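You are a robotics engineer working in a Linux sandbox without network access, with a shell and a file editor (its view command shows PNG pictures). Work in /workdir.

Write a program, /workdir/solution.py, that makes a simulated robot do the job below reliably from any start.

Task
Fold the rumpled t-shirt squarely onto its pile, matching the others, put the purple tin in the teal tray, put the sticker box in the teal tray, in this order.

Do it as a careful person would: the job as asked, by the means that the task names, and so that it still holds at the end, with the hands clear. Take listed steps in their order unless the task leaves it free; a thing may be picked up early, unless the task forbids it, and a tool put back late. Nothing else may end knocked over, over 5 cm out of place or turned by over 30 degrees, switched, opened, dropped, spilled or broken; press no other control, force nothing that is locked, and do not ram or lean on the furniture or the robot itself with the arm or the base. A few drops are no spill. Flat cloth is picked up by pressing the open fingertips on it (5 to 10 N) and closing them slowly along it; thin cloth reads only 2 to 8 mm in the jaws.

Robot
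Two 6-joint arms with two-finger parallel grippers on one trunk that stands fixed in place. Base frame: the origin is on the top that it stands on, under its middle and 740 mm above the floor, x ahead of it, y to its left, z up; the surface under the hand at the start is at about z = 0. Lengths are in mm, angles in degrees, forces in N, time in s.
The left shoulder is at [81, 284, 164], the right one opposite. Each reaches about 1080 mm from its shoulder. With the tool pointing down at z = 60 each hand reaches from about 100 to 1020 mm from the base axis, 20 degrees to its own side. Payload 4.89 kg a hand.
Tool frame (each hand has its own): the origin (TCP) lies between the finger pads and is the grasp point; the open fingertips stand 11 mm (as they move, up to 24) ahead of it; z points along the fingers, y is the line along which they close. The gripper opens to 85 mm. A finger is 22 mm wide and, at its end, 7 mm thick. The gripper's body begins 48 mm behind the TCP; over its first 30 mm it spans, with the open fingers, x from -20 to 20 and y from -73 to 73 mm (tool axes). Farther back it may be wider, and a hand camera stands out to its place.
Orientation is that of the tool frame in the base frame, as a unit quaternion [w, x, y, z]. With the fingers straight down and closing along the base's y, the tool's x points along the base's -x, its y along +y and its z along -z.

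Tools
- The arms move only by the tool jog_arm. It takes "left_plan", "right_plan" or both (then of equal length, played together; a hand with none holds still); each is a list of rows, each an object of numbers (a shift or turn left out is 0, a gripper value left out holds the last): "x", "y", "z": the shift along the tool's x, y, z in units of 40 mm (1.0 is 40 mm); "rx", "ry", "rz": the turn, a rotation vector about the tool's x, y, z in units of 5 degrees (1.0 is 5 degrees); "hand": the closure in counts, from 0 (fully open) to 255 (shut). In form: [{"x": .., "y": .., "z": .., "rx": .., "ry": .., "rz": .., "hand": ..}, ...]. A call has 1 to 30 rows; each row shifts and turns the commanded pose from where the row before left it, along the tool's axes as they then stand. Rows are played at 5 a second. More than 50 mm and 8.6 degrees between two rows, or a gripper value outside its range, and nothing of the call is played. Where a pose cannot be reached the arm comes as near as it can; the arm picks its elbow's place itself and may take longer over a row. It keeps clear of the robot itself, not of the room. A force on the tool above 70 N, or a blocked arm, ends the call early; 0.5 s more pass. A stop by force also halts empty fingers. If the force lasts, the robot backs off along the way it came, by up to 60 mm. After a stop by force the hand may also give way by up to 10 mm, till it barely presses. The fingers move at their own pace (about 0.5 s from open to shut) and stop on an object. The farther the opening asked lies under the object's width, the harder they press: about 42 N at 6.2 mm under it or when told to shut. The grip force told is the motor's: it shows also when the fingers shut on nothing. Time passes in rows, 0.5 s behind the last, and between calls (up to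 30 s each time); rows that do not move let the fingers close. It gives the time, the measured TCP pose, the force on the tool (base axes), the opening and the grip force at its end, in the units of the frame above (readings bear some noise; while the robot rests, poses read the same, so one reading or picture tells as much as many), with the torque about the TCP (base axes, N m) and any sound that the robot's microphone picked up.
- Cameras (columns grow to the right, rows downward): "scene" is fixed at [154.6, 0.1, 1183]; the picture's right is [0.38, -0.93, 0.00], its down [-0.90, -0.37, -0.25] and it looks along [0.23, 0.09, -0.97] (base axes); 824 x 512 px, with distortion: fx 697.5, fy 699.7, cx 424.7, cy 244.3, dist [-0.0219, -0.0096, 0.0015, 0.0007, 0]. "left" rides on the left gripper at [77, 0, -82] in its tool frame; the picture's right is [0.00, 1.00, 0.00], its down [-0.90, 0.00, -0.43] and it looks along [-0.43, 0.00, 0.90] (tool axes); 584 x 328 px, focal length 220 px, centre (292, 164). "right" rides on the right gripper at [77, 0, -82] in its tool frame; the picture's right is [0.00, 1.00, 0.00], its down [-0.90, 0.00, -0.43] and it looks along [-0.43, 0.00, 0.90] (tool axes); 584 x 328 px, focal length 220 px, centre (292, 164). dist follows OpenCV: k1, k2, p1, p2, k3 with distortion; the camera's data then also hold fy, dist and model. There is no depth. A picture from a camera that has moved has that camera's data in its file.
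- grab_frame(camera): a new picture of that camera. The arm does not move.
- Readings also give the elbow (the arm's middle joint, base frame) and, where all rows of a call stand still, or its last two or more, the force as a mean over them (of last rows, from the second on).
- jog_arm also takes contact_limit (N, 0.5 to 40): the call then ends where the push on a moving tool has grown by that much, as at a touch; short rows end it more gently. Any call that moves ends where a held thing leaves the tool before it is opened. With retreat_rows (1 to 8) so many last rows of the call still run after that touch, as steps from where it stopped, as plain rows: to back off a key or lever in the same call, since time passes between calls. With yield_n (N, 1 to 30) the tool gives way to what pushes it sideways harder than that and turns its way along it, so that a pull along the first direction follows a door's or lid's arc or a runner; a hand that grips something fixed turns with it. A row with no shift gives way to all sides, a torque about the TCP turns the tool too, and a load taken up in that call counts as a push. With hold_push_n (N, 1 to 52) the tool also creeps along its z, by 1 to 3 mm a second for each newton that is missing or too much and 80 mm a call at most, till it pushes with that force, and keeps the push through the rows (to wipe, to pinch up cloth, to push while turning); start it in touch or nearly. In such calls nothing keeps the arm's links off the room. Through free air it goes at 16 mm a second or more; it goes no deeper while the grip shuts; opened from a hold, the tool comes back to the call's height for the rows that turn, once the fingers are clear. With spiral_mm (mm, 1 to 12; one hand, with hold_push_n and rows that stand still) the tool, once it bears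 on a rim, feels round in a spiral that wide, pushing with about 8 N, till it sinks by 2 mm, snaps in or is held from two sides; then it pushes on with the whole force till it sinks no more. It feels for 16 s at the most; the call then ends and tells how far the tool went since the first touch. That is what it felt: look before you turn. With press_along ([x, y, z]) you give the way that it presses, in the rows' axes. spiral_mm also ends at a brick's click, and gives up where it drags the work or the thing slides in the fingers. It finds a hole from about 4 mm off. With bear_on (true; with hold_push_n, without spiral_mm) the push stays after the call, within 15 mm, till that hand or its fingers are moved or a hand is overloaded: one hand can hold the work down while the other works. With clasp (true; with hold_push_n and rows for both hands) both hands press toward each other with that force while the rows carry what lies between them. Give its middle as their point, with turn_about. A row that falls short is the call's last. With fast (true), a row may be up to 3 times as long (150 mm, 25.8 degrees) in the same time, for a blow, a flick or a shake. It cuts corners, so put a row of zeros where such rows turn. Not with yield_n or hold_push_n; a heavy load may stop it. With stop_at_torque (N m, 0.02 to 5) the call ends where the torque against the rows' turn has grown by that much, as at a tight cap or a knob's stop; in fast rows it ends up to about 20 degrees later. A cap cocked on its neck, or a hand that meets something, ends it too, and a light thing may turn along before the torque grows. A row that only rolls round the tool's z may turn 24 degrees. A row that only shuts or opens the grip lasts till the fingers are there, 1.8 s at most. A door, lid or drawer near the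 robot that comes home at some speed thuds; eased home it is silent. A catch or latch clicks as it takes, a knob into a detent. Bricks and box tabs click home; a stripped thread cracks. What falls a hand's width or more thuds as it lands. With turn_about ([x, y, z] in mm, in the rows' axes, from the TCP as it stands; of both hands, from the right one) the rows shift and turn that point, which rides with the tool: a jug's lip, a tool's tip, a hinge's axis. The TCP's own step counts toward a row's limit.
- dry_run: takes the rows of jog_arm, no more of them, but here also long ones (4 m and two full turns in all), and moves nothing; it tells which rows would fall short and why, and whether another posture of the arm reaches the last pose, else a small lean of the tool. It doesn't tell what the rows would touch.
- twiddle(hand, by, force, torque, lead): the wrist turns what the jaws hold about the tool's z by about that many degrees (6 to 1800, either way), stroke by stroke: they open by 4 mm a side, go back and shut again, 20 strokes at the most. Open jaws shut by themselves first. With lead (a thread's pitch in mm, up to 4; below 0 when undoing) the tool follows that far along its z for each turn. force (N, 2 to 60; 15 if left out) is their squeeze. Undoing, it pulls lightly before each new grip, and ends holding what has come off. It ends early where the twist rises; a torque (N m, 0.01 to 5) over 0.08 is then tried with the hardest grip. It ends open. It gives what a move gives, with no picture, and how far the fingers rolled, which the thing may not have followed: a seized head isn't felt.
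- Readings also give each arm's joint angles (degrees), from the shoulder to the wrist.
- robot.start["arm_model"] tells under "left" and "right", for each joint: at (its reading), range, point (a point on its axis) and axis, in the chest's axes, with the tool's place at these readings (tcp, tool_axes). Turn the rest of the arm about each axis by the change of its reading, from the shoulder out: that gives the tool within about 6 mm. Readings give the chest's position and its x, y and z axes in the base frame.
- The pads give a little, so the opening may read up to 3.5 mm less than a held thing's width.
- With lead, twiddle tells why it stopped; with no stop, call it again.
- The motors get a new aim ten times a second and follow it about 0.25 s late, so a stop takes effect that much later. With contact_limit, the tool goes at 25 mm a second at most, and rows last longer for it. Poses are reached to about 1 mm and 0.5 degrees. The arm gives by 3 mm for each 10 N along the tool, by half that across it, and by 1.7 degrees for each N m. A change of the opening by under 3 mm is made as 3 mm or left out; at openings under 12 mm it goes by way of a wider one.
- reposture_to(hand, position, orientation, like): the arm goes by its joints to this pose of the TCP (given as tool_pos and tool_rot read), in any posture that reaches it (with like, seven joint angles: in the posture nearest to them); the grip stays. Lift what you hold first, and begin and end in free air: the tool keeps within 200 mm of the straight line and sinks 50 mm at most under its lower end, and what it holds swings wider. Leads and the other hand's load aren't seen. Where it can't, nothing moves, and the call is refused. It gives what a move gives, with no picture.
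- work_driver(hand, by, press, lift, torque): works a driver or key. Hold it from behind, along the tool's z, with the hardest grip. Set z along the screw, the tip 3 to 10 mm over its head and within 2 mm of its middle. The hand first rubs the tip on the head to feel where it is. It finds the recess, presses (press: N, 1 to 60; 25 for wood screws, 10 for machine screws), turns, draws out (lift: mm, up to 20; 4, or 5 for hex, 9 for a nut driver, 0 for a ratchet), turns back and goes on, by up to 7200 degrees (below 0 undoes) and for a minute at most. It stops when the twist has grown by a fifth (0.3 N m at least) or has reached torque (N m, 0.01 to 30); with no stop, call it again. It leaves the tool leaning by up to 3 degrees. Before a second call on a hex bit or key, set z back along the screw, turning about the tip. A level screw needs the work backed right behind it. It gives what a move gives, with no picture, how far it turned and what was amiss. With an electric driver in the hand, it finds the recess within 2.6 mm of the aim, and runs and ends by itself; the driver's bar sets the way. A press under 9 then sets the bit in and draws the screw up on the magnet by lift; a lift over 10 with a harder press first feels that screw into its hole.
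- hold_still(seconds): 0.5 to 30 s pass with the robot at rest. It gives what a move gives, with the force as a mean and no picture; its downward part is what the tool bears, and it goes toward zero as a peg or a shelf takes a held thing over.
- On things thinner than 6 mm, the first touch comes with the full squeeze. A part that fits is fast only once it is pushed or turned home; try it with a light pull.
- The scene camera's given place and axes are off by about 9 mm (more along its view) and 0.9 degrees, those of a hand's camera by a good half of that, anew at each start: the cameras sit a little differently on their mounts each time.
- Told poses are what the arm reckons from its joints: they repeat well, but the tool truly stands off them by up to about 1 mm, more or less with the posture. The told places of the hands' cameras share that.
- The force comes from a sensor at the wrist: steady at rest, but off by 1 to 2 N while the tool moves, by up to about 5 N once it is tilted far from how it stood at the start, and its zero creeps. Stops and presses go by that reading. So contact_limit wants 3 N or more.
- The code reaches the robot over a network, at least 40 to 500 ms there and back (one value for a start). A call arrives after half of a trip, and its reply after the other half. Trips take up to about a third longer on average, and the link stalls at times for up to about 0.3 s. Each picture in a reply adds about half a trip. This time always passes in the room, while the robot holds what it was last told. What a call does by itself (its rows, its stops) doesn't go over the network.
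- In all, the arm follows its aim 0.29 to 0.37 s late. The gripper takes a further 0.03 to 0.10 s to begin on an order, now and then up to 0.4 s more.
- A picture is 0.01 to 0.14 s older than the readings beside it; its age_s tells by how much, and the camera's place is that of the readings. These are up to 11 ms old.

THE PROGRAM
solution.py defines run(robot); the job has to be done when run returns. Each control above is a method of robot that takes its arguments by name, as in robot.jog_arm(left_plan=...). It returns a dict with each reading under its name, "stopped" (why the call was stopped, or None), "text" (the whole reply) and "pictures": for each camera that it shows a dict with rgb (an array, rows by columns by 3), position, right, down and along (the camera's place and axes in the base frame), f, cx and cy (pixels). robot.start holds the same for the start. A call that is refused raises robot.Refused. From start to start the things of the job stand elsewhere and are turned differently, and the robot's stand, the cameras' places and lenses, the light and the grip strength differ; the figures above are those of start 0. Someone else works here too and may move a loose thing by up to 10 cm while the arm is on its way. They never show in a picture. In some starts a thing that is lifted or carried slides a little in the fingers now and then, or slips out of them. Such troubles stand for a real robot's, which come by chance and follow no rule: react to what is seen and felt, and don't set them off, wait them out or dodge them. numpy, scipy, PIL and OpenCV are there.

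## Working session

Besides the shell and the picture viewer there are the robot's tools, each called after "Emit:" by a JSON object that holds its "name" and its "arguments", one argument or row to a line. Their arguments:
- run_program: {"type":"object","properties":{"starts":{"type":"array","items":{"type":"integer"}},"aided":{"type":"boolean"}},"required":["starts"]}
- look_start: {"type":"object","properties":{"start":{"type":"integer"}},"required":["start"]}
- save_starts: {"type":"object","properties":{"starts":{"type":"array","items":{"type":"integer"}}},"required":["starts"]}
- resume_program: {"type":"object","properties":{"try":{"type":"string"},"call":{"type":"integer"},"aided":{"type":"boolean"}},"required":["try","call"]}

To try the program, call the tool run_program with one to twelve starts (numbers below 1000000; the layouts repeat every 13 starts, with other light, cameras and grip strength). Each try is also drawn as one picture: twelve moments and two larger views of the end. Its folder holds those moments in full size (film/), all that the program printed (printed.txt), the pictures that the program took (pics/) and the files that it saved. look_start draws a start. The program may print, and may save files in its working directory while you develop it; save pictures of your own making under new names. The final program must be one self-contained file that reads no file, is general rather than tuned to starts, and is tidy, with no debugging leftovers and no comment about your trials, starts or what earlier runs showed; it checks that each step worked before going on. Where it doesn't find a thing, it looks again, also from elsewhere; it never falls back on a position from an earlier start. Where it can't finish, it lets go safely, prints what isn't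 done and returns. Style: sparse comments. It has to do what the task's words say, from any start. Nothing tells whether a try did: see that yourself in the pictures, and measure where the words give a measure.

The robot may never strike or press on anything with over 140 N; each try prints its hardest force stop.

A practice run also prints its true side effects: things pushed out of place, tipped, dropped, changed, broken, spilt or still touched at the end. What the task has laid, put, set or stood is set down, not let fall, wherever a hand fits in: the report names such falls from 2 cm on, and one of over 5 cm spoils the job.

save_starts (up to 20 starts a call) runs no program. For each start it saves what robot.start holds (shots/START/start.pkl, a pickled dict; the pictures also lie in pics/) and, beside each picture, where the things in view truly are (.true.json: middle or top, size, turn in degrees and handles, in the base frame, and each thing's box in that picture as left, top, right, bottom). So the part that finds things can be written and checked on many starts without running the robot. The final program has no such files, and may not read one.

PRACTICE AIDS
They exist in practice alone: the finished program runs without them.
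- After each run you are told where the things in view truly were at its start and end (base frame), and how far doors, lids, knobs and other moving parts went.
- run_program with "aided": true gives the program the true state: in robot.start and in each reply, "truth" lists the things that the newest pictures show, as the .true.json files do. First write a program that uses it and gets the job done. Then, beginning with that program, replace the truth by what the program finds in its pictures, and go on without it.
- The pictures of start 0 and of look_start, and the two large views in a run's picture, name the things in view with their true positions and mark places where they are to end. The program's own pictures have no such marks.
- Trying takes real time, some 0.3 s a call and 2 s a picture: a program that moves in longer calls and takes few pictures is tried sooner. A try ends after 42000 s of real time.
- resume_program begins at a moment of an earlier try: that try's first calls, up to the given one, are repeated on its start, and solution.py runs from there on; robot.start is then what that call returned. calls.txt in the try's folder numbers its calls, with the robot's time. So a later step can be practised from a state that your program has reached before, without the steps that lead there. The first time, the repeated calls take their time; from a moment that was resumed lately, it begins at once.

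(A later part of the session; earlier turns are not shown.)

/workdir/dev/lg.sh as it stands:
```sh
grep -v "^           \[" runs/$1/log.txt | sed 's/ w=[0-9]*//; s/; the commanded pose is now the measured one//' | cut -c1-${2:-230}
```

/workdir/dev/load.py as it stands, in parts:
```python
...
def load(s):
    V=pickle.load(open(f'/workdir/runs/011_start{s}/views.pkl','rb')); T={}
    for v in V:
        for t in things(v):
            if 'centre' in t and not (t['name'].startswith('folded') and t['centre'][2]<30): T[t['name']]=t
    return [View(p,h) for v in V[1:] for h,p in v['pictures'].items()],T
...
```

```bash
cd /workdir; for s in 80 85; do echo == $s; sh dev/lg.sh 020_start$s 200 | grep -E "STAGE|TROUBLE|RECT|spread|VETO|PILE|EXCESS|STRIP|SCENE|KEEP|STOP" | cut -c1-220; done
```

```text
== 80
KEEP 1 pile call 23 t 32.1 
SCENE [ 273.9861145  -278.46960449] 6.072455883026122 225.8009796142578 181.58241271972656 48.0 lane -158.0 400.0 52.0 {'purple tin': array([ 593.79970545, -185.56701031]), 'sticker box': array([ 584.
KEEP 2 shirt call 27 t 36.9 {'name': 'orange t-shirt', 'centre': [518.0, 109.0, 32.0], 'corners': [[417.0, 160.0, 4.0], [566.0, -8.0, 8.0], [616.0, 65.0, 2.0], [447.0, 209.0, 4.0]], 'top_z': 111.0, 'o
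STAGE 0 heap area 27688.0 hem None up None L None
KEEP 3 shirt call 44 t 64.1 {'name': 'orange t-shirt', 'centre': [366.0, 67.0, 21.0], 'corners': [[245.0, 78.0, 36.0], [300.0, 3.0, 33.0], [500.0, -20.0, 8.0], [485.0, 160.0, 18.0]], 'top_z': 76.0, 'o
STAGE 1 drawn area 31192.0 hem None up None L None
KEEP 4 shirt call 61 t 97.0 {'name': 'orange t-shirt', 'centre': [406.0, 49.0, 16.0], 'corners': [[196.0, 49.0, 13.0], [537.0, -43.0, 15.0], [613.0, 62.0, 6.0], [259.0, 136.0, 2.0]], 'top_z': 52.0, 'o
STAGE 2 hung area 50572.0 hem None up None L None
KEEP 5 shirt call 84 t 137.0 {'name': 'orange t-shirt', 'centre': [389.0, -38.0, 7.0], 'corners': [[251.0, 72.0, 2.0], [181.0, -116.0, 17.0], [655.0, -106.0, 16.0], [462.0, 153.0, 2.0]], 'top_z': 36.0
STAGE 3 laid area 81080.0 hem None up None L None
KEEP 6 shirt call 101 t 170.7 {'name': 'orange t-shirt', 'centre': [546.0, 85.0, 16.0], 'corners': [[448.0, 209.0, 3.0], [539.0, -113.0, 10.0], [586.0, -110.0, 2.0], [646.0, 175.0, 2.0]], 'top_z': 52.
STAGE 4 laid area 44312.0 hem None up None L None
KEEP 7 shirt call 123 t 211.5 {'name': 'orange t-shirt', 'centre': [399.0, 33.0, 4.0], 'corners': [[278.0, 246.0, 7.0], [260.0, -132.0, 7.0], [630.0, -111.0, 9.0], [606.0, 186.0, 12.0]], 'top_z': 24.0
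STAGE 5 laid area 132660.0 hem [[607, 180], [631, -108]] up True L 418
KEEP 8 shirt call 143 t 245.4 {'name': 'orange t-shirt', 'centre': [455.0, 65.0, 6.0], 'corners': [[225.0, 201.0, 5.0], [234.0, -108.0, 2.0], [606.0, -87.0, 34.0], [584.0, 251.0, 11.0]], 'top_z': 37.0
STAGE 6 hemmed area 128144.0 hem [[236, -103], [224, 196]] up False L 427
spread [230, 47] 4.3 L 427 W 300 neck 15 full 1.0 sleeves 156 creased 0.01 slack 0.0
STAGE 7 hemmed area None hem None up None L None
    #178 t=294.9 n=12  | l [419, 93, 454] e=[19, -192, -16] F=[-1.4, -44.0, -1.0] g=35.3/17.0 STOP stopped in row 8 (right hand): the force on the tool passed its limit at 90 N (the readings are from 
TROUBLE stopped in row 8 (right hand): the force on the tool passed its limit at 90 N (the readings are from after the stop)
TROUBLE a hand fell short
STAGE 9 heap area None hem None up None L None
    #199 t=312.7 n=12  | l [425, 91, 456] e=[25, -194, -14] F=[-1.4, -41.8, 0.1] g=38.8/14.7 STOP stopped in row 8 (left hand): the force on the tool passed its limit at 90 N (the readings are from af
TROUBLE stopped in row 8 (left hand): the force on the tool passed its limit at 90 N (the readings are from after the stop)
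TROUBLE a hand fell short
STAGE 11 heap area None hem None up None L None
    #220 t=331.2 n=12  | l [423, 106, 457] e=[23, -180, -13] F=[-0.9, 0.9, 0.4] g=36.1/0.1 STOP stopped in row 8 (left hand): the force on the tool passed its limit at 90 N (the readings are from afte
TROUBLE stopped in row 8 (left hand): the force on the tool passed its limit at 90 N (the readings are from after the stop)
STAGE 12 heap area None hem None up None L None
    #243 t=357.3 n=1  | r [342, -216, 95] e=[-1, 0, -1] F=[-0.7, 0.2, -0.1] g=0.0/28.2 STOP stopped in row 1 (right hand): the held thing left the tool 
TROUBLE stopped in row 1 (right hand): the held thing left the tool
== 85
KEEP 1 pile call 23 t 35.9 
SCENE [ 264.54486084 -564.46209717] -4.763648986816415 227.0532684326172 181.54434204101562 48.0 lane -420.0 156.0 -109.0 {'purple tin': array([ 615.42160279, -446.38675958]), 'sticker box': array([ 5
KEEP 2 shirt call 27 t 41.3 {'name': 'orange t-shirt', 'centre': [512.0, -159.0, 32.0], 'corners': [[414.0, -115.0, 2.0], [583.0, -258.0, 4.0], [613.0, -210.0, 4.0], [464.0, -42.0, 8.0]], 'top_z': 111
STAGE 0 heap area 27760.0 hem None up None L None
KEEP 3 shirt call 44 t 70.4 {'name': 'orange t-shirt', 'centre': [372.0, -121.0, 17.0], 'corners': [[239.0, -153.0, 21.0], [510.0, -196.0, 13.0], [550.0, -88.0, 3.0], [242.0, -83.0, 1.0]], 'top_z': 58
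STAGE 1 drawn area 35352.0 hem None up None L None
KEEP 4 shirt call 61 t 107.2 {'name': 'orange t-shirt', 'centre': [425.0, -118.0, 11.0], 'corners': [[180.0, -112.0, 12.0], [544.0, -244.0, 13.0], [629.0, -88.0, 2.0], [178.0, -79.0, 2.0]], 'top_z': 3
STAGE 2 hung area 59000.0 hem None up None L None
KEEP 5 shirt call 83 t 154.2 {'name': 'orange t-shirt', 'centre': [436.0, -28.0, 7.0], 'corners': [[273.0, -240.0, 2.0], [586.0, -242.0, 12.0], [675.0, 70.0, 9.0], [197.0, 67.0, 8.0]], 'top_z': 40.0, 
STAGE 3 laid area 119444.0 hem [[588, -236], [279, -236]] up False L 348
KEEP 6 shirt call 103 t 203.2 {'name': 'orange t-shirt', 'centre': [451.0, -110.0, 5.0], 'corners': [[226.0, 52.0, 3.0], [227.0, -268.0, 12.0], [597.0, -282.0, 7.0], [596.0, 60.0, 7.0]], 'top_z': 29.0
STAGE 4 hemmed area 138288.0 hem [[229, -263], [231, 46]] up False L 432
spread [230, -109] -0.7 L 432 W 309 neck -2 full 1.0 sleeves 195 creased 0.0 slack 0.0
KEEP 7 edge call 113 t 227.4 
EXCESS 1 1.5 sleeve 185 out 185 lean 15
KEEP 8 shirt call 121 t 236.4 {'name': 'orange t-shirt', 'centre': [450.0, -135.0, 7.0], 'corners': [[224.0, -24.0, 2.0], [225.0, -262.0, 12.0], [587.0, -288.0, 6.0], [649.0, -34.0, 4.0]], 'top_z': 36
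RECT [439, -164] -0.7 444 282 0.827 [[-200.0, 136.0, -102.0], [-138.0, 137.0, -99.0], [-76.0, 138.0, -97.0], [-14.0, 138.0, -100.0], [48.0, 139.0, -141.0], [110.0, 140.0, -128.0], [172.0, 141.0, -107.
KEEP 9 edge call 131 t 261.0 
EXCESS -1 0.7 sleeve 181 out 185 lean 45
KEEP 10 shirt call 139 t 270.3 {'name': 'orange t-shirt', 'centre': [450.0, -115.0, 8.0], 'corners': [[225.0, -29.0, 2.0], [220.0, -194.0, 5.0], [644.0, -192.0, 3.0], [649.0, -41.0, 4.0]], 'top_z': 40
RECT [439, -113] -0.7 446 168 0.933 [[-201.0, 79.0, -81.0], [-139.0, 80.0, -80.0], [-76.0, 81.0, -81.0], [-14.0, 82.0, -81.0], [48.0, 82.0, -82.0], [111.0, 81.0, -81.0], [173.0, 82.0, -84.0]]
STRIP -0.7 168
KEEP 11 shirt call 153 t 297.3 {'name': 'orange t-shirt', 'centre': [526.0, -117.0, 14.0], 'corners': [[424.0, -32.0, 12.0], [434.0, -202.0, 7.0], [640.0, -193.0, 3.0], [644.0, -42.0, 5.0]], 'top_z': 
RECT [541, -116] -0.7 234 172 0.913 [[-95.0, 84.0, -80.0], [-68.0, 84.0, -86.0], [-41.0, 85.0, -86.0], [-14.0, 85.0, -85.0], [13.0, 85.0, -85.0], [40.0, 86.0, -83.0], [67.0, 86.0, -82.0]]
KEEP 12 stacked call 174 t 346.5 {'name': 'orange t-shirt', 'centre': [267.0, -566.0, 69.0], 'corners': [[140.0, -634.0, 61.0], [356.0, -661.0, 64.0], [374.0, -492.0, 63.0], [174.0, -447.0, 58.0]], 't
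PILE over [[far, left], [near, right]] [[0.0, 15.0], [1.0, 17.0]] bulge [12, 11] aside 11 logo 4740 [-18.61813266  11.04184809] top 36.0
TROUBLE the shirt does not lie squarely on the pile
KEEP 13 shirt call 182 t 355.1 {'name': 'orange t-shirt', 'centre': [267.0, -566.0, 69.0], 'corners': [[140.0, -634.0, 61.0], [356.0, -661.0, 64.0], [374.0, -492.0, 63.0], [174.0, -447.0, 58.0]], 'top
STAGE 0 folded area 5188.0 hem False up False L False
TROUBLE no cloth in the fingers
KEEP 14 shirt call 202 t 385.0 {'name': 'orange t-shirt', 'centre': [267.0, -566.0, 69.0], 'corners': [[140.0, -634.0, 61.0], [356.0, -661.0, 64.0], [374.0, -492.0, 63.0], [174.0, -447.0, 58.0]], 'top
STAGE 1 folded area 5152.0 hem False up False L False
    #211 t=404.1 n=6 {'hold_push_n': 9} | r [158, -697, 24] e=[0, 0, -9] F=[1.0, -1.0, 1.6] g=0.0/28.0 STOP stopped in row 6 (right hand): the force on the tool passed its limit at 97 N (the readings 
TROUBLE stopped in row 6 (right hand): the force on the tool passed its limit at 97 N (the readings are from after the stop)
```

```bash
cd /workdir; sh dev/lg.sh 020_start80 330 | sed -n '/STAGE 6/,$p' | cut -c1-330 | head -70; grep -A1 "#1[5-6][0-9] " runs/020_start80/log.txt | grep "^           " | head -20
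```

```text
STAGE 6 hemmed area 128144.0 hem [[236, -103], [224, 196]] up False L 427
spread [230, 47] 4.3 L 427 W 300 neck 15 full 1.0 sleeves 156 creased 0.01 slack 0.0
    #146 t=250.1 n=11  | l [231, 178, 99] e=[0, -1, -4] F=[-0.7, 0.3, 0.3] g=28.5/0.1 | r [240, -85, 101] e=[-1, -1, -2] F=[-0.5, -0.2, 0.2] g=28.1/0.1  
    #147 t=251.3 n=2  | l [231, 178, 29] e=[0, -1, -4] F=[-1.2, 0.1, 0.3] g=28.1/0.1 | r [240, -85, 31] e=[-1, 0, -2] F=[-0.4, 0.7, 0.7] g=28.1/0.0  
    #148 t=258.5 n=6 {'hold_push_n': 7} | l [232, 178, 27] e=[1, -1, -6] F=[1.4, 0.8, 7.0] g=2.3/8.1 | r [240, -85, 26] e=[-1, 0, -7] F=[1.0, -0.4, 7.1] g=3.0/4.0  
    #149 t=263.4 n=20  | l [741, 172, 501] e=[0, -1, -4] F=[-1.2, 0.2, -0.3] g=1.9/6.4 | r [739, -71, 504] e=[0, -2, -2] F=[-0.7, -0.5, -0.7] g=1.5/34.5  
    #150 t=264.8 n=3  | l [741, 172, 502] e=[0, -1, -3] F=[-1.4, -0.2, -0.4] g=1.9/6.3 | r [739, -71, 503] e=[-1, -1, -2] F=[-0.9, -0.3, -1.0] g=1.5/34.3  
    #151 t=266.2 n=3  | l [741, 179, 501] e=[0, -2, -4] F=[-0.9, -0.8, -0.2] g=1.9/6.8 | r [740, -78, 503] e=[0, -1, -2] F=[-0.5, 0.5, -0.4] g=1.5/35.0  
    #152 t=267.5 n=3  | l [740, 186, 501] e=[0, -1, -4] F=[-1.1, -0.5, -0.1] g=1.9/6.5 | r [739, -85, 504] e=[-1, -1, -2] F=[0.2, 0.4, -1.2] g=1.5/34.8  
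    #153 t=268.9 n=3  | l [741, 193, 501] e=[0, -1, -4] F=[-1.3, -0.7, -0.5] g=1.9/6.8 | r [739, -91, 503] e=[0, -1, -2] F=[0.0, 1.0, -0.9] g=1.5/35.3  
    #154 t=270.2 n=3  | l [741, 200, 501] e=[0, -1, -4] F=[-0.9, -2.2, 0.0] g=1.9/6.8 | r [739, -98, 503] e=[-1, -1, -2] F=[-0.5, 1.9, -1.1] g=1.5/34.3  
    #155 t=274.4 n=17  | l [249, 202, 31] e=[-1, 1, -3] F=[0.0, -2.5, 0.2] g=1.9/6.7 | r [248, -99, 31] e=[-1, -2, -3] F=[-0.1, 2.6, 0.9] g=1.5/35.0  
    #156 t=275.6 n=1  | l [249, 202, 32] e=[-1, 1, -2] F=[-0.6, -0.5, 0.0] g=30.0/0.1 | r [250, -98, 32] e=[0, -1, -2] F=[-0.2, 0.8, 0.2] g=29.6/0.0  
    #157 t=276.7 n=2  | l [250, 202, 116] e=[-1, 1, -3] F=[0.0, 0.0, -1.0] g=30.0/0.1 | r [250, -98, 117] e=[0, -1, -2] F=[-1.0, 0.7, -0.1] g=29.6/0.1  
    #159 t=277.8 n=1  | l [249, 202, 147] e=[-1, 1, -3] F=[-0.1, 0.5, -0.2] g=30.0/0.0 | r [249, -98, 147] e=[0, -1, -3] F=[0.3, 0.0, -0.6] g=29.6/0.0  
    #161 t=280.7 n=9  | l [450, 211, 437] e=[0, -1, -3] F=[-1.5, -1.5, -0.4] g=85.1/0.0 | r [450, -110, 437] e=[0, -2, -3] F=[-0.6, 1.1, 0.2] g=85.1/0.1  
    #165 t=283.3 n=5  | l [330, 92, 436] e=[0, 0, -4] F=[-0.3, -1.7, -0.7] g=85.1/0.0 | r [329, -230, 437] e=[-1, -2, -3] F=[0.4, 1.9, 0.1] g=85.1/0.1  
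    #169 t=286.9 n=8  | l [570, 252, 436] e=[0, 0, -4] F=[-1.0, -1.9, -0.7] g=85.1/0.0 | r [570, -70, 437] e=[0, -2, -3] F=[-0.3, 0.8, -0.8] g=85.1/0.0  
    #173 t=290.9 n=9  | l [449, -68, 436] e=[-1, 0, -4] F=[-0.4, -1.5, -0.2] g=85.1/0.0 | r [450, -389, 437] e=[0, -1, -3] F=[-0.6, 2.1, 0.4] g=85.1/0.1  
STAGE 7 hemmed area None hem None up None L None
    #178 t=294.9 n=12  | l [419, 93, 454] e=[19, -192, -16] F=[-1.4, -44.0, -1.0] g=35.3/17.0 STOP stopped in row 8 (right hand): the force on the tool passed its limit at 90 N (the readings are from after the stop) 
TROUBLE stopped in row 8 (right hand): the force on the tool passed its limit at 90 N (the readings are from after the stop)
    #180 t=297.6 n=8  | l [453, 222, 444] e=[3, 10, 4] F=[-1.0, -5.7, -0.4] g=85.1/0.0 | r [431, -120, 434] e=[-19, -12, -6] F=[-0.7, 5.1, -0.2] g=85.1/0.1  
TROUBLE a hand fell short
    #182 t=298.9 n=2  | l [453, 223, 444] e=[3, 11, 4] F=[-0.6, -2.7, -0.1] g=85.1/0.1 | r [451, -108, 440] e=[1, 0, 0] F=[-1.0, 2.9, 0.1] g=85.1/0.1  
    #186 t=301.6 n=5  | l [331, 105, 439] e=[1, 13, -1] F=[-0.7, -3.2, 0.2] g=85.1/0.1 | r [330, -229, 440] e=[0, -1, 0] F=[0.1, 2.7, -0.2] g=85.1/0.0  
    #190 t=305.0 n=8  | l [575, 262, 446] e=[5, 10, 6] F=[-1.2, -2.9, -0.3] g=85.1/0.1 | r [570, -69, 440] e=[0, -1, 0] F=[-0.5, 2.5, 0.1] g=85.1/0.1  
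    #194 t=309.0 n=9  | l [450, -56, 432] e=[0, 12, -8] F=[-0.2, -2.7, -0.2] g=85.1/0.0 | r [451, -389, 440] e=[1, -1, 0] F=[-0.4, 3.0, -0.1] g=85.1/0.0  
STAGE 9 heap area None hem None up None L None
    #199 t=312.7 n=12  | l [425, 91, 456] e=[25, -194, -14] F=[-1.4, -41.8, 0.1] g=38.8/14.7 STOP stopped in row 8 (left hand): the force on the tool passed its limit at 90 N (the readings are from after the stop) 
TROUBLE stopped in row 8 (left hand): the force on the tool passed its limit at 90 N (the readings are from after the stop)
    #201 t=315.5 n=8  | l [453, 222, 443] e=[3, 10, 3] F=[-1.6, -6.4, -0.3] g=85.1/0.1 | r [430, -120, 433] e=[-20, -12, -7] F=[-0.3, 4.7, -0.5] g=85.1/0.0  
TROUBLE a hand fell short
    #203 t=316.8 n=2  | l [453, 223, 443] e=[3, 11, 3] F=[-0.9, -3.1, -0.1] g=85.1/0.1 | r [451, -108, 440] e=[1, 0, 0] F=[-0.3, 2.3, 0.0] g=85.1/0.1  
    #207 t=319.5 n=5  | l [331, 105, 439] e=[1, 13, -1] F=[-0.4, -2.7, 0.2] g=85.1/0.2 | r [330, -229, 440] e=[0, -1, 0] F=[-0.5, 2.7, -0.2] g=85.1/0.1  
    #211 t=323.1 n=8  | l [574, 262, 445] e=[4, 10, 5] F=[-1.5, -3.0, -0.2] g=85.1/0.1 | r [570, -67, 440] e=[0, 1, 0] F=[-0.6, 2.0, -0.4] g=85.1/0.1  
    #215 t=327.1 n=9  | l [447, -57, 435] e=[-3, 11, -5] F=[-0.8, -2.4, 0.8] g=85.1/0.2 | r [451, -387, 440] e=[1, 1, 0] F=[-0.1, 2.6, 0.3] g=85.1/0.0  
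STAGE 11 heap area None hem None up None L None
    #220 t=331.2 n=12  | l [423, 106, 457] e=[23, -180, -13] F=[-0.9, 0.9, 0.4] g=36.1/0.1 STOP stopped in row 8 (left hand): the force on the tool passed its limit at 90 N (the readings are from after the stop) 
TROUBLE stopped in row 8 (left hand): the force on the tool passed its limit at 90 N (the readings are from after the stop)
    #222 t=333.8 n=8  | l [451, 212, 440] e=[1, 0, 0] F=[-0.8, -0.4, 0.0] g=85.1/0.2 | r [442, -104, 440] e=[-8, 4, 0] F=[-0.9, -0.5, 0.3] g=85.1/0.0  
    #226 t=336.3 n=5  | l [330, 92, 440] e=[0, 0, 0] F=[-0.2, 0.2, 0.5] g=85.1/0.0 | r [326, -227, 440] e=[-4, 1, 0] F=[-0.5, 0.0, 0.3] g=85.1/0.1  
    #230 t=339.7 n=8  | l [572, 252, 439] e=[2, 0, -1] F=[-0.4, 0.3, 0.0] g=85.1/0.0 | r [561, -60, 441] e=[-9, 8, 1] F=[-0.4, -0.2, 0.3] g=85.1/0.1  
    #234 t=343.6 n=9  | l [450, -68, 440] e=[0, 0, 0] F=[-0.6, -0.1, 0.2] g=85.1/0.1 | r [449, -383, 440] e=[-1, 5, 0] F=[0.1, 0.9, 0.2] g=85.1/0.1  
STAGE 12 heap area None hem None up None L None
    #239 t=348.5 n=12  | l [401, 285, 469] e=[1, 0, -1] F=[0.0, 0.6, -0.5] g=29.6/0.1  
    #240 t=351.9 n=13  | r [338, -214, 151] e=[-5, 2, 0] F=[-0.2, -0.7, 0.3] g=25.5/0.1  
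    #241 t=353.0 n=2  | r [338, -214, 81] e=[-5, 2, 0] F=[0.1, 0.3, 0.7] g=25.5/0.1  
    #242 t=356.4 n=6 {'hold_push_n': 7} | r [338, -214, 72] e=[-4, 2, -9] F=[-1.4, -1.1, 5.4] g=0.0/24.8  
    #243 t=357.3 n=1  | r [342, -216, 95] e=[-1, 0, -1] F=[-0.7, 0.2, -0.1] g=0.0/28.2 STOP stopped in row 1 (right hand): the held thing left the tool 
TROUBLE stopped in row 1 (right hand): the held thing left the tool
    #245 t=358.6 n=2  | r [341, -216, 150] e=[-1, 0, 0] F=[-1.0, -0.4, 0.2] g=0.0/28.5  
           [[729, -71, 478], [744, 185, 488], [796, 185, 123], [762, -74, 126]] [760, 43, 64] 0.18 495.0
           [[730, -78, 478], [744, 192, 488], [787, 190, 122], [755, -79, 126]] [753, 43, 64] 0.17 495.0
           [[729, -85, 479], [743, 199, 487], [785, 193, 121], [753, -88, 126]] [757, 42, 66] 0.16 496.0
           [[729, -92, 479], [744, 206, 487], [792, 189, 123], [754, -89, 126]] [761, 40, 68] 0.16 496.0
           [[729, -98, 479], [744, 213, 487], [792, 182, 124], [755, -90, 126]] [759, 42, 71] 0.15 495.0
           [[235, -105, 10], [249, 216, 18], [587, 201, 19], [567, -91, 1]] [649, 57, 2] 0.88 29.0
           [[223, -106, 8], [235, 214, 20], [584, 201, 19], [564, -91, 1]] [647, 58, 2] 0.89 28.0
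           [[223, -105, 94], [235, 214, 105], [560, 200, 19], [539, -91, 1]] [622, 57, 2] 0.84 105.0
           [[223, -106, 124], [235, 214, 136], [543, 199, 19], [520, -92, 1]] [604, 56, 2] 0.81 137.0
           [[396, -119, 428], [408, 223, 438], [462, 184, 77], [419, -102, 68]] [419, 63, 14] 0.12 441.0
           [[275, -239, 428], [288, 104, 438], [298, 75, 71], [264, -211, 67]] [254, -59, 15] 0.13 440.0
           [[515, -78, 429], [528, 264, 437], [573, 232, 74], [526, -61, 67]] [552, 103, 14] 0.13 440.0
```

```bash
cd /workdir; ls runs/020_start80 runs/020_start80/film; ls runs | tail -30
```

```text
runs/020_start80:
calls.txt
film
film.png
k01_pile.pkl
k02_shirt.pkl
k03_shirt.pkl
k04_shirt.pkl
k05_shirt.pkl
k06_shirt.pkl
k07_shirt.pkl
k08_shirt.pkl
log.txt
pics
printed.txt
scene.pkl
solution.py

runs/020_start80/film:
00_0s.png
01_23s.png
02_51s.png
03_72s.png
04_91s.png
05_111s.png
06_139s.png
07_172s.png
08_208s.png
09_259s.png
10_323s.png
11_359s.png
016_start59
016_start61
016_start62
016_start64
017_start0
018_start65
019_start66
019_start67
019_start68
019_start69
019_start70
019_start71
019_start72
019_start73
019_start74
019_start75
019_start76
019_start77
020_start78
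020_start79
020_start80
020_start81
020_start82
020_start83
020_start84
020_start85
020_start86
020_start87
020_start88
020_start89
```

```bash
cd /workdir; python3 - <<'E'
import pickle, numpy as np, cv2
ims=[]
for k in ('26_box','27_over','31_over'):
    v=pickle.load(open(f'runs/020_start79/k{k}.pkl','rb'))
    ims.append(v[0][0]['rgb'][:,:,::-1])
cv2.imwrite('pics/v.png',np.vstack([np.hstack(ims[:2]),np.hstack([ims[2],ims[2]*0])]))
E
ls shots | head -50; python3 - <<'E'
import json,glob
for s in range(13):
    f=glob.glob(f'/workdir/shots/{s}/pics/*scene*.true.json')
    if not f: continue
    t=json.load(open(f[0]))
    t=t['things'] if isinstance(t,dict) else t
    print(s,[(x['name'],x.get('centre',x.get('middle')),x.get('size'),x.get('turn',x.get('yaw'))) for x in t if any(w in x['name'] for w in ('tin','box','tray'))])
E
```

```text
0
1
10
11
12
13
14
15
16
17
18
19
2
3
4
5
6
7
8
9
0 [('purple tin', [596.0, -245.0, 9.0], [50.0, 50.0, 18.0], 76.0), ('tee tray', None, [164.0, 94.0], 88.0), ('sticker box', [592.0, -350.0, 10.0], [70.0, 45.0, 20.0], 119.0), ('teal tray', [482.0, -266.0, 11.0], [170.0, 100.0, 22.0], 88.0)]
1 [('purple tin', [583.0, -261.0, 9.0], [50.0, 50.0, 18.0], 79.0), ('tee tray', None, [164.0, 94.0], 90.0), ('sticker box', [574.0, -354.0, 10.0], [70.0, 45.0, 20.0], 89.0), ('teal tray', [482.0, -303.0, 11.0], [170.0, 100.0, 22.0], 90.0)]
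2 [('purple tin', [590.0, -181.0, 9.0], [50.0, 50.0, 18.0], 72.0), ('tee tray', None, [164.0, 94.0], 90.0), ('sticker box', [582.0, -295.0, 10.0], [70.0, 45.0, 20.0], 102.0), ('teal tray', [480.0, -260.0, 11.0], [170.0, 100.0, 22.0], 90.0)]
3 [('purple tin', [598.0, -255.0, 9.0], [50.0, 50.0, 18.0], 102.0), ('tee tray', None, [164.0, 94.0], 89.0), ('sticker box', [587.0, -357.0, 10.0], [70.0, 45.0, 20.0], 95.0), ('teal tray', [483.0, -280.0, 11.0], [170.0, 100.0, 22.0], 89.0)]
4 [('purple tin', [606.0, -232.0, 9.0], [50.0, 50.0, 18.0], 83.0), ('tee tray', None, [164.0, 94.0], 90.0), ('sticker box', [573.0, -350.0, 10.0], [70.0, 45.0, 20.0], 90.0), ('teal tray', [480.0, -310.0, 11.0], [170.0, 100.0, 22.0], 90.0)]
5 [('purple tin', [610.0, -241.0, 9.0], [50.0, 50.0, 18.0], 86.0), ('tee tray', None, [164.0, 94.0], 90.0), ('sticker box', [587.0, -339.0, 10.0], [70.0, 45.0, 20.0], 89.0), ('teal tray', [474.0, -305.0, 11.0], [170.0, 100.0, 22.0], 90.0)]
6 [('purple tin', [580.0, -444.0, 9.0], [50.0, 50.0, 18.0], 102.0), ('tee tray', None, [164.0, 94.0], 90.0), ('sticker box', [604.0, -543.0, 10.0], [70.0, 45.0, 20.0], 78.0), ('teal tray', [480.0, -510.0, 11.0], [170.0, 100.0, 22.0], 90.0)]
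7 [('purple tin', [607.0, -438.0, 9.0], [50.0, 50.0, 18.0], 81.0), ('tee tray', None, [164.0, 94.0], 93.0), ('sticker box', [576.0, -555.0, 10.0], [70.0, 45.0, 20.0], 90.0)]
8 [('purple tin', [576.0, -217.0, 9.0], [50.0, 50.0, 18.0], 86.0), ('tee tray', None, [164.0, 94.0], 90.0), ('sticker box', [574.0, -305.0, 10.0], [70.0, 45.0, 20.0], 83.0), ('teal tray', [480.0, -260.0, 11.0], [170.0, 100.0, 22.0], 90.0)]
9 [('purple tin', [602.0, -181.0, 9.0], [50.0, 50.0, 18.0], 94.0), ('tee tray', None, [164.0, 94.0], 88.0), ('sticker box', [597.0, -303.0, 10.0], [70.0, 45.0, 20.0], 96.0), ('teal tray', [478.0, -168.0, 11.0], [170.0, 100.0, 22.0], 88.0)]
10 [('purple tin', [585.0, -228.0, 9.0], [50.0, 50.0, 18.0], 91.0), ('tee tray', None, [164.0, 94.0], 88.0), ('sticker box', [597.0, -340.0, 10.0], [70.0, 45.0, 20.0], 106.0), ('teal tray', [473.0, -309.0, 11.0], [170.0, 100.0, 22.0], 88.0)]
11 [('purple tin', [575.0, -197.0, 9.0], [50.0, 50.0, 18.0], 99.0), ('tee tray', None, [164.0, 94.0], 93.0), ('sticker box', [603.0, -309.0, 10.0], [70.0, 45.0, 20.0], 101.0), ('teal tray', [477.0, -271.0, 11.0], [170.0, 100.0, 22.0], 93.0)]
12 [('purple tin', [582.0, -223.0, 9.0], [50.0, 50.0, 18.0], 88.0), ('tee tray', None, [164.0, 94.0], 89.0), ('sticker box', [552.0, -348.0, 10.0], [70.0, 45.0, 20.0], 90.0), ('teal tray', [453.0, -322.0, 11.0], [170.0, 100.0, 22.0], 89.0)]
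```

View /workdir/pics/v.png

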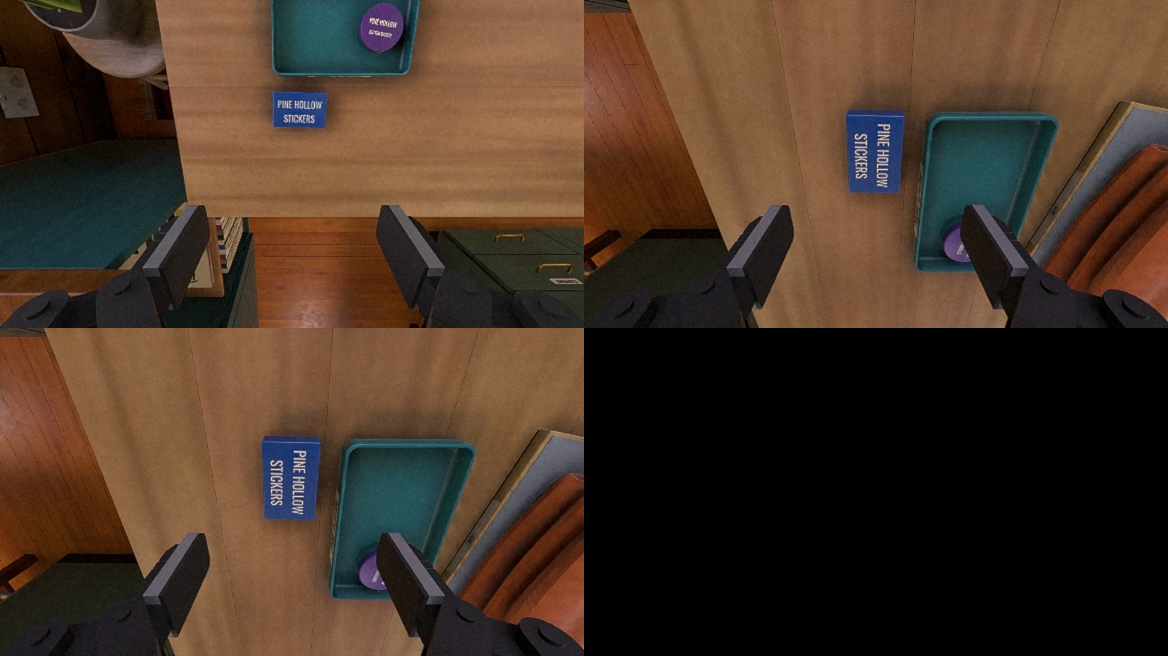

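```bash
cd /workdir; cat dev/t21.py; for s in 79 81 83 84 85 89; do echo == $s; grep -E "^(RECT|PILE|EXCESS|spread|STRIP)" runs/020_start$s/log.txt | cut -c1-330; done; python3 dev/t21.py runs/020_start{79,81,83,84,85,89}/k*_stacked.pkl
```

```text
exec(open('/workdir/dev/ks.py').read().split("if __name__")[0])
import os
T=[]
for f in sys.argv[1:]:
    V=views_of(f)
    for v in V:
        im=Image.fromarray(v.picture['rgb']); sc=pickle.load(open(os.path.dirname(f)+'/scene.pkl','rb'))
        u=v.pixels(np.array([*sc['pile']['centre'],60.]))
        T.append(im.crop((int(u[0]-100),int(u[1]-100),int(u[0]+100),int(u[1]+100))).resize((440,440),Image.LANCZOS))
W=Image.new('RGB',(440*4,440*((len(T)+3)//4)))
for i,t in enumerate(T): W.paste(t,(i%4*440,i//4*440))
W.save('/workdir/pics/v.png')
== 79
spread [216, 51] 1.2 L 438 W 307 neck 4 full 0.995 sleeves 210 creased 0.0 slack 0.0
EXCESS 1 5.5 sleeve 236 out 225 lean 45
EXCESS 1 2.5 sleeve 236 out 225 lean 45
RECT [430, -5] 1.2 448 309 0.768 [[-202.0, 145.0, -88.0], [-139.0, 147.0, -89.0], [-77.0, 152.0, -89.0], [-14.0, 153.0, -96.0], [49.0, 151.0, -141.0], [111.0, 146.0, -155.0], [174.0, 143.0, -63.0]]
EXCESS -1 4.6 sleeve 214 out 205 lean 15
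EXCESS -1 1.1 sleeve 214 out 205 lean 15
RECT [427, 57] 1.2 450 186 0.918 [[-203.0, 79.0, -88.0], [-140.0, 83.0, -91.0], [-77.0, 90.0, -90.0], [-14.0, 93.0, -92.0], [49.0, 91.0, -91.0], [112.0, 88.0, -93.0], [175.0, 87.0, -86.0]]
STRIP 1.8 187
RECT [531, 59] 1.8 227 189 0.901 [[-92.0, 93.0, -91.0], [-66.0, 94.0, -94.0], [-40.0, 91.0, -91.0], [-14.0, 91.0, -94.0], [12.0, 90.0, -94.0], [38.0, 89.0, -91.0], [64.0, 90.0, -88.0]]
PILE over [[far, left], [near, right]] [[3.0, 4.0], [12.0, 18.0]] bulge [4, 6] aside -5 logo 5132 [-3.44602532 -4.78479324] top 32.0
== 81
spread [228, 91] -2.8 L 435 W 303 neck 2 full 1.0 sleeves 187 creased 0.0 slack 0.0
EXCESS 1 0.8 sleeve 184 out 185 lean 45
RECT [437, 28] -2.8 449 278 0.835 [[-202.0, 132.0, -107.0], [-140.0, 137.0, -106.0], [-77.0, 138.0, -103.0], [-14.0, 138.0, -104.0], [49.0, 137.0, -139.0], [112.0, 136.0, -126.0], [174.0, 133.0, -105.0]]
EXCESS -1 0.8 sleeve 179 out 185 lean 15
RECT [439, 76] -2.8 446 172 0.933 [[-201.0, 79.0, -83.0], [-139.0, 84.0, -86.0], [-76.0, 85.0, -84.0], [-14.0, 84.0, -84.0], [48.0, 83.0, -82.0], [111.0, 84.0, -83.0], [173.0, 81.0, -83.0]]
STRIP -2.6 172
RECT [544, 73] -2.6 232 173 0.913 [[-94.0, 86.0, -86.0], [-67.0, 84.0, -85.0], [-41.0, 85.0, -84.0], [-14.0, 84.0, -86.0], [13.0, 84.0, -86.0], [39.0, 84.0, -85.0], [66.0, 81.0, -87.0]]
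PILE over [[far, left], [near, right]] [[6.0, -3.0], [7.0, 11.0]] bulge [4, 9] aside -3 logo 5248 [-10.39345523  -2.7858386 ] top 34.0
== 83
spread [224, 78] -1.9 L 431 W 311 neck 6 full 1.0 sleeves 172 creased 0.002 slack 0.0
EXCESS 1 1.4 sleeve 187 out 185 lean 45
RECT [434, 27] -1.9 443 267 0.86 [[-200.0, 128.0, -110.0], [-138.0, 130.0, -112.0], [-76.0, 132.0, -110.0], [-14.0, 132.0, -110.0], [48.0, 132.0, -132.0], [110.0, 130.0, -126.0], [172.0, 128.0, -86.0]]
EXCESS -1 -0.2 sleeve 169 out 165 lean 15
RECT [434, 68] -1.9 442 179 0.914 [[-199.0, 81.0, -86.0], [-137.0, 84.0, -88.0], [-76.0, 85.0, -86.0], [-14.0, 87.0, -86.0], [48.0, 87.0, -82.0], [109.0, 88.0, -82.0], [171.0, 87.0, -74.0]]
STRIP -0.5 174
RECT [538, 70] -0.5 230 174 0.913 [[-93.0, 87.0, -86.0], [-67.0, 87.0, -85.0], [-40.0, 85.0, -85.0], [-14.0, 83.0, -87.0], [12.0, 84.0, -87.0], [39.0, 86.0, -84.0], [65.0, 86.0, -80.0]]
PILE over [[far, left], [near, right]] [[3.0, 4.0], [4.0, -4.0]] bulge [5, 3] aside 8 logo 5404 [-15.59082938   8.17265233] top 40.0
== 84
spread [234, -104] -1.4 L 424 W 292 neck 20 full 0.99 sleeves 192 creased 0.0 slack 0.0
spread [242, -123] 4.1 L 430 W 295 neck 19 full 0.997 sleeves 179 creased 0.0 slack 0.5
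EXCESS 1 0.9 sleeve 187 out 185 lean 15
RECT [450, -159] 4.1 451 287 0.794 [[-204.0, 135.0, -96.0], [-140.0, 138.0, -98.0], [-77.0, 138.0, -98.0], [-14.0, 141.0, -100.0], [49.0, 141.0, -128.0], [112.0, 135.0, -142.0], [176.0, 131.0, -82.0]]
EXCESS -1 7.0 sleeve 186 out 185 lean 45
EXCESS -1 -0.9 sleeve 186 out 185 lean 45
RECT [443, -108] 4.1 451 184 0.887 [[-204.0, 80.0, -81.0], [-140.0, 83.0, -87.0], [-77.0, 85.0, -88.0], [-14.0, 89.0, -90.0], [49.0, 91.0, -88.0], [112.0, 88.0, -88.0], [176.0, 90.0, -79.0]]
STRIP 4.9 184
RECT [546, -97] 4.9 231 186 0.883 [[-93.0, 92.0, -91.0], [-67.0, 93.0, -93.0], [-40.0, 89.0, -90.0], [-14.0, 87.0, -92.0], [12.0, 86.0, -91.0], [39.0, 88.0, -89.0], [65.0, 88.0, -85.0]]
PILE over [[far, left], [near, right]] [[3.0, 12.0], [13.0, 16.0]] bulge [6, 5] aside -9 logo 5308 [-4.61059119 -9.35642148] top 30.0
== 85
spread [230, -109] -0.7 L 432 W 309 neck -2 full 1.0 sleeves 195 creased 0.0 slack 0.0
EXCESS 1 1.5 sleeve 185 out 185 lean 15
RECT [439, -164] -0.7 444 282 0.827 [[-200.0, 136.0, -102.0], [-138.0, 137.0, -99.0], [-76.0, 138.0, -97.0], [-14.0, 138.0, -100.0], [48.0, 139.0, -141.0], [110.0, 140.0, -128.0], [172.0, 141.0, -107.0]]
EXCESS -1 0.7 sleeve 181 out 185 lean 45
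RECT [439, -113] -0.7 446 168 0.933 [[-201.0, 79.0, -81.0], [-139.0, 80.0, -80.0], [-76.0, 81.0, -81.0], [-14.0, 82.0, -81.0], [48.0, 82.0, -82.0], [111.0, 81.0, -81.0], [173.0, 82.0, -84.0]]
STRIP -0.7 168
RECT [541, -116] -0.7 234 172 0.913 [[-95.0, 84.0, -80.0], [-68.0, 84.0, -86.0], [-41.0, 85.0, -86.0], [-14.0, 85.0, -85.0], [13.0, 85.0, -85.0], [40.0, 86.0, -83.0], [67.0, 86.0, -82.0]]
PILE over [[far, left], [near, right]] [[0.0, 15.0], [1.0, 17.0]] bulge [12, 11] aside 11 logo 4740 [-18.61813266  11.04184809] top 36.0
== 89
spread [230, 59] 1.0 L 434 W 302 neck 9 full 0.997 sleeves 210 creased 0.021 slack 0.0
EXCESS 1 10.4 sleeve 171 out 165 lean 45
EXCESS 1 10.3 sleeve 171 out 165 lean 45
EXCESS 1 2.4 sleeve 171 out 165 lean 45
RECT [441, -10] 1.0 447 334 0.737 [[-202.0, 159.0, -78.0], [-139.0, 162.0, -83.0], [-77.0, 167.0, -84.0], [-14.0, 166.0, -83.0], [49.0, 167.0, -140.0], [111.0, 161.0, -167.0], [174.0, 148.0, -82.0]]
EXCESS -1 5.8 sleeve 239 out 205 lean 15
EXCESS -1 -0.9 sleeve 239 out 205 lean 15
RECT [438, 68] 1.0 452 186 0.898 [[-204.0, 77.0, -89.0], [-141.0, 82.0, -90.0], [-77.0, 87.0, -91.0], [-14.0, 90.0, -92.0], [49.0, 93.0, -89.0], [113.0, 92.0, -89.0], [176.0, 83.0, -84.0]]
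STRIP 2.0 186
RECT [541, 70] 2.0 231 188 0.889 [[-94.0, 94.0, -90.0], [-67.0, 93.0, -93.0], [-41.0, 93.0, -92.0], [-14.0, 92.0, -93.0], [13.0, 91.0, -94.0], [39.0, 88.0, -93.0], [66.0, 81.0, -89.0]]
PILE over [[far, left], [near, right]] [[3.0, 7.0], [13.0, 13.0]] bulge [3, 4] aside -15 logo 5428 [ -3.66572095 -15.33204564] top 32.0
```

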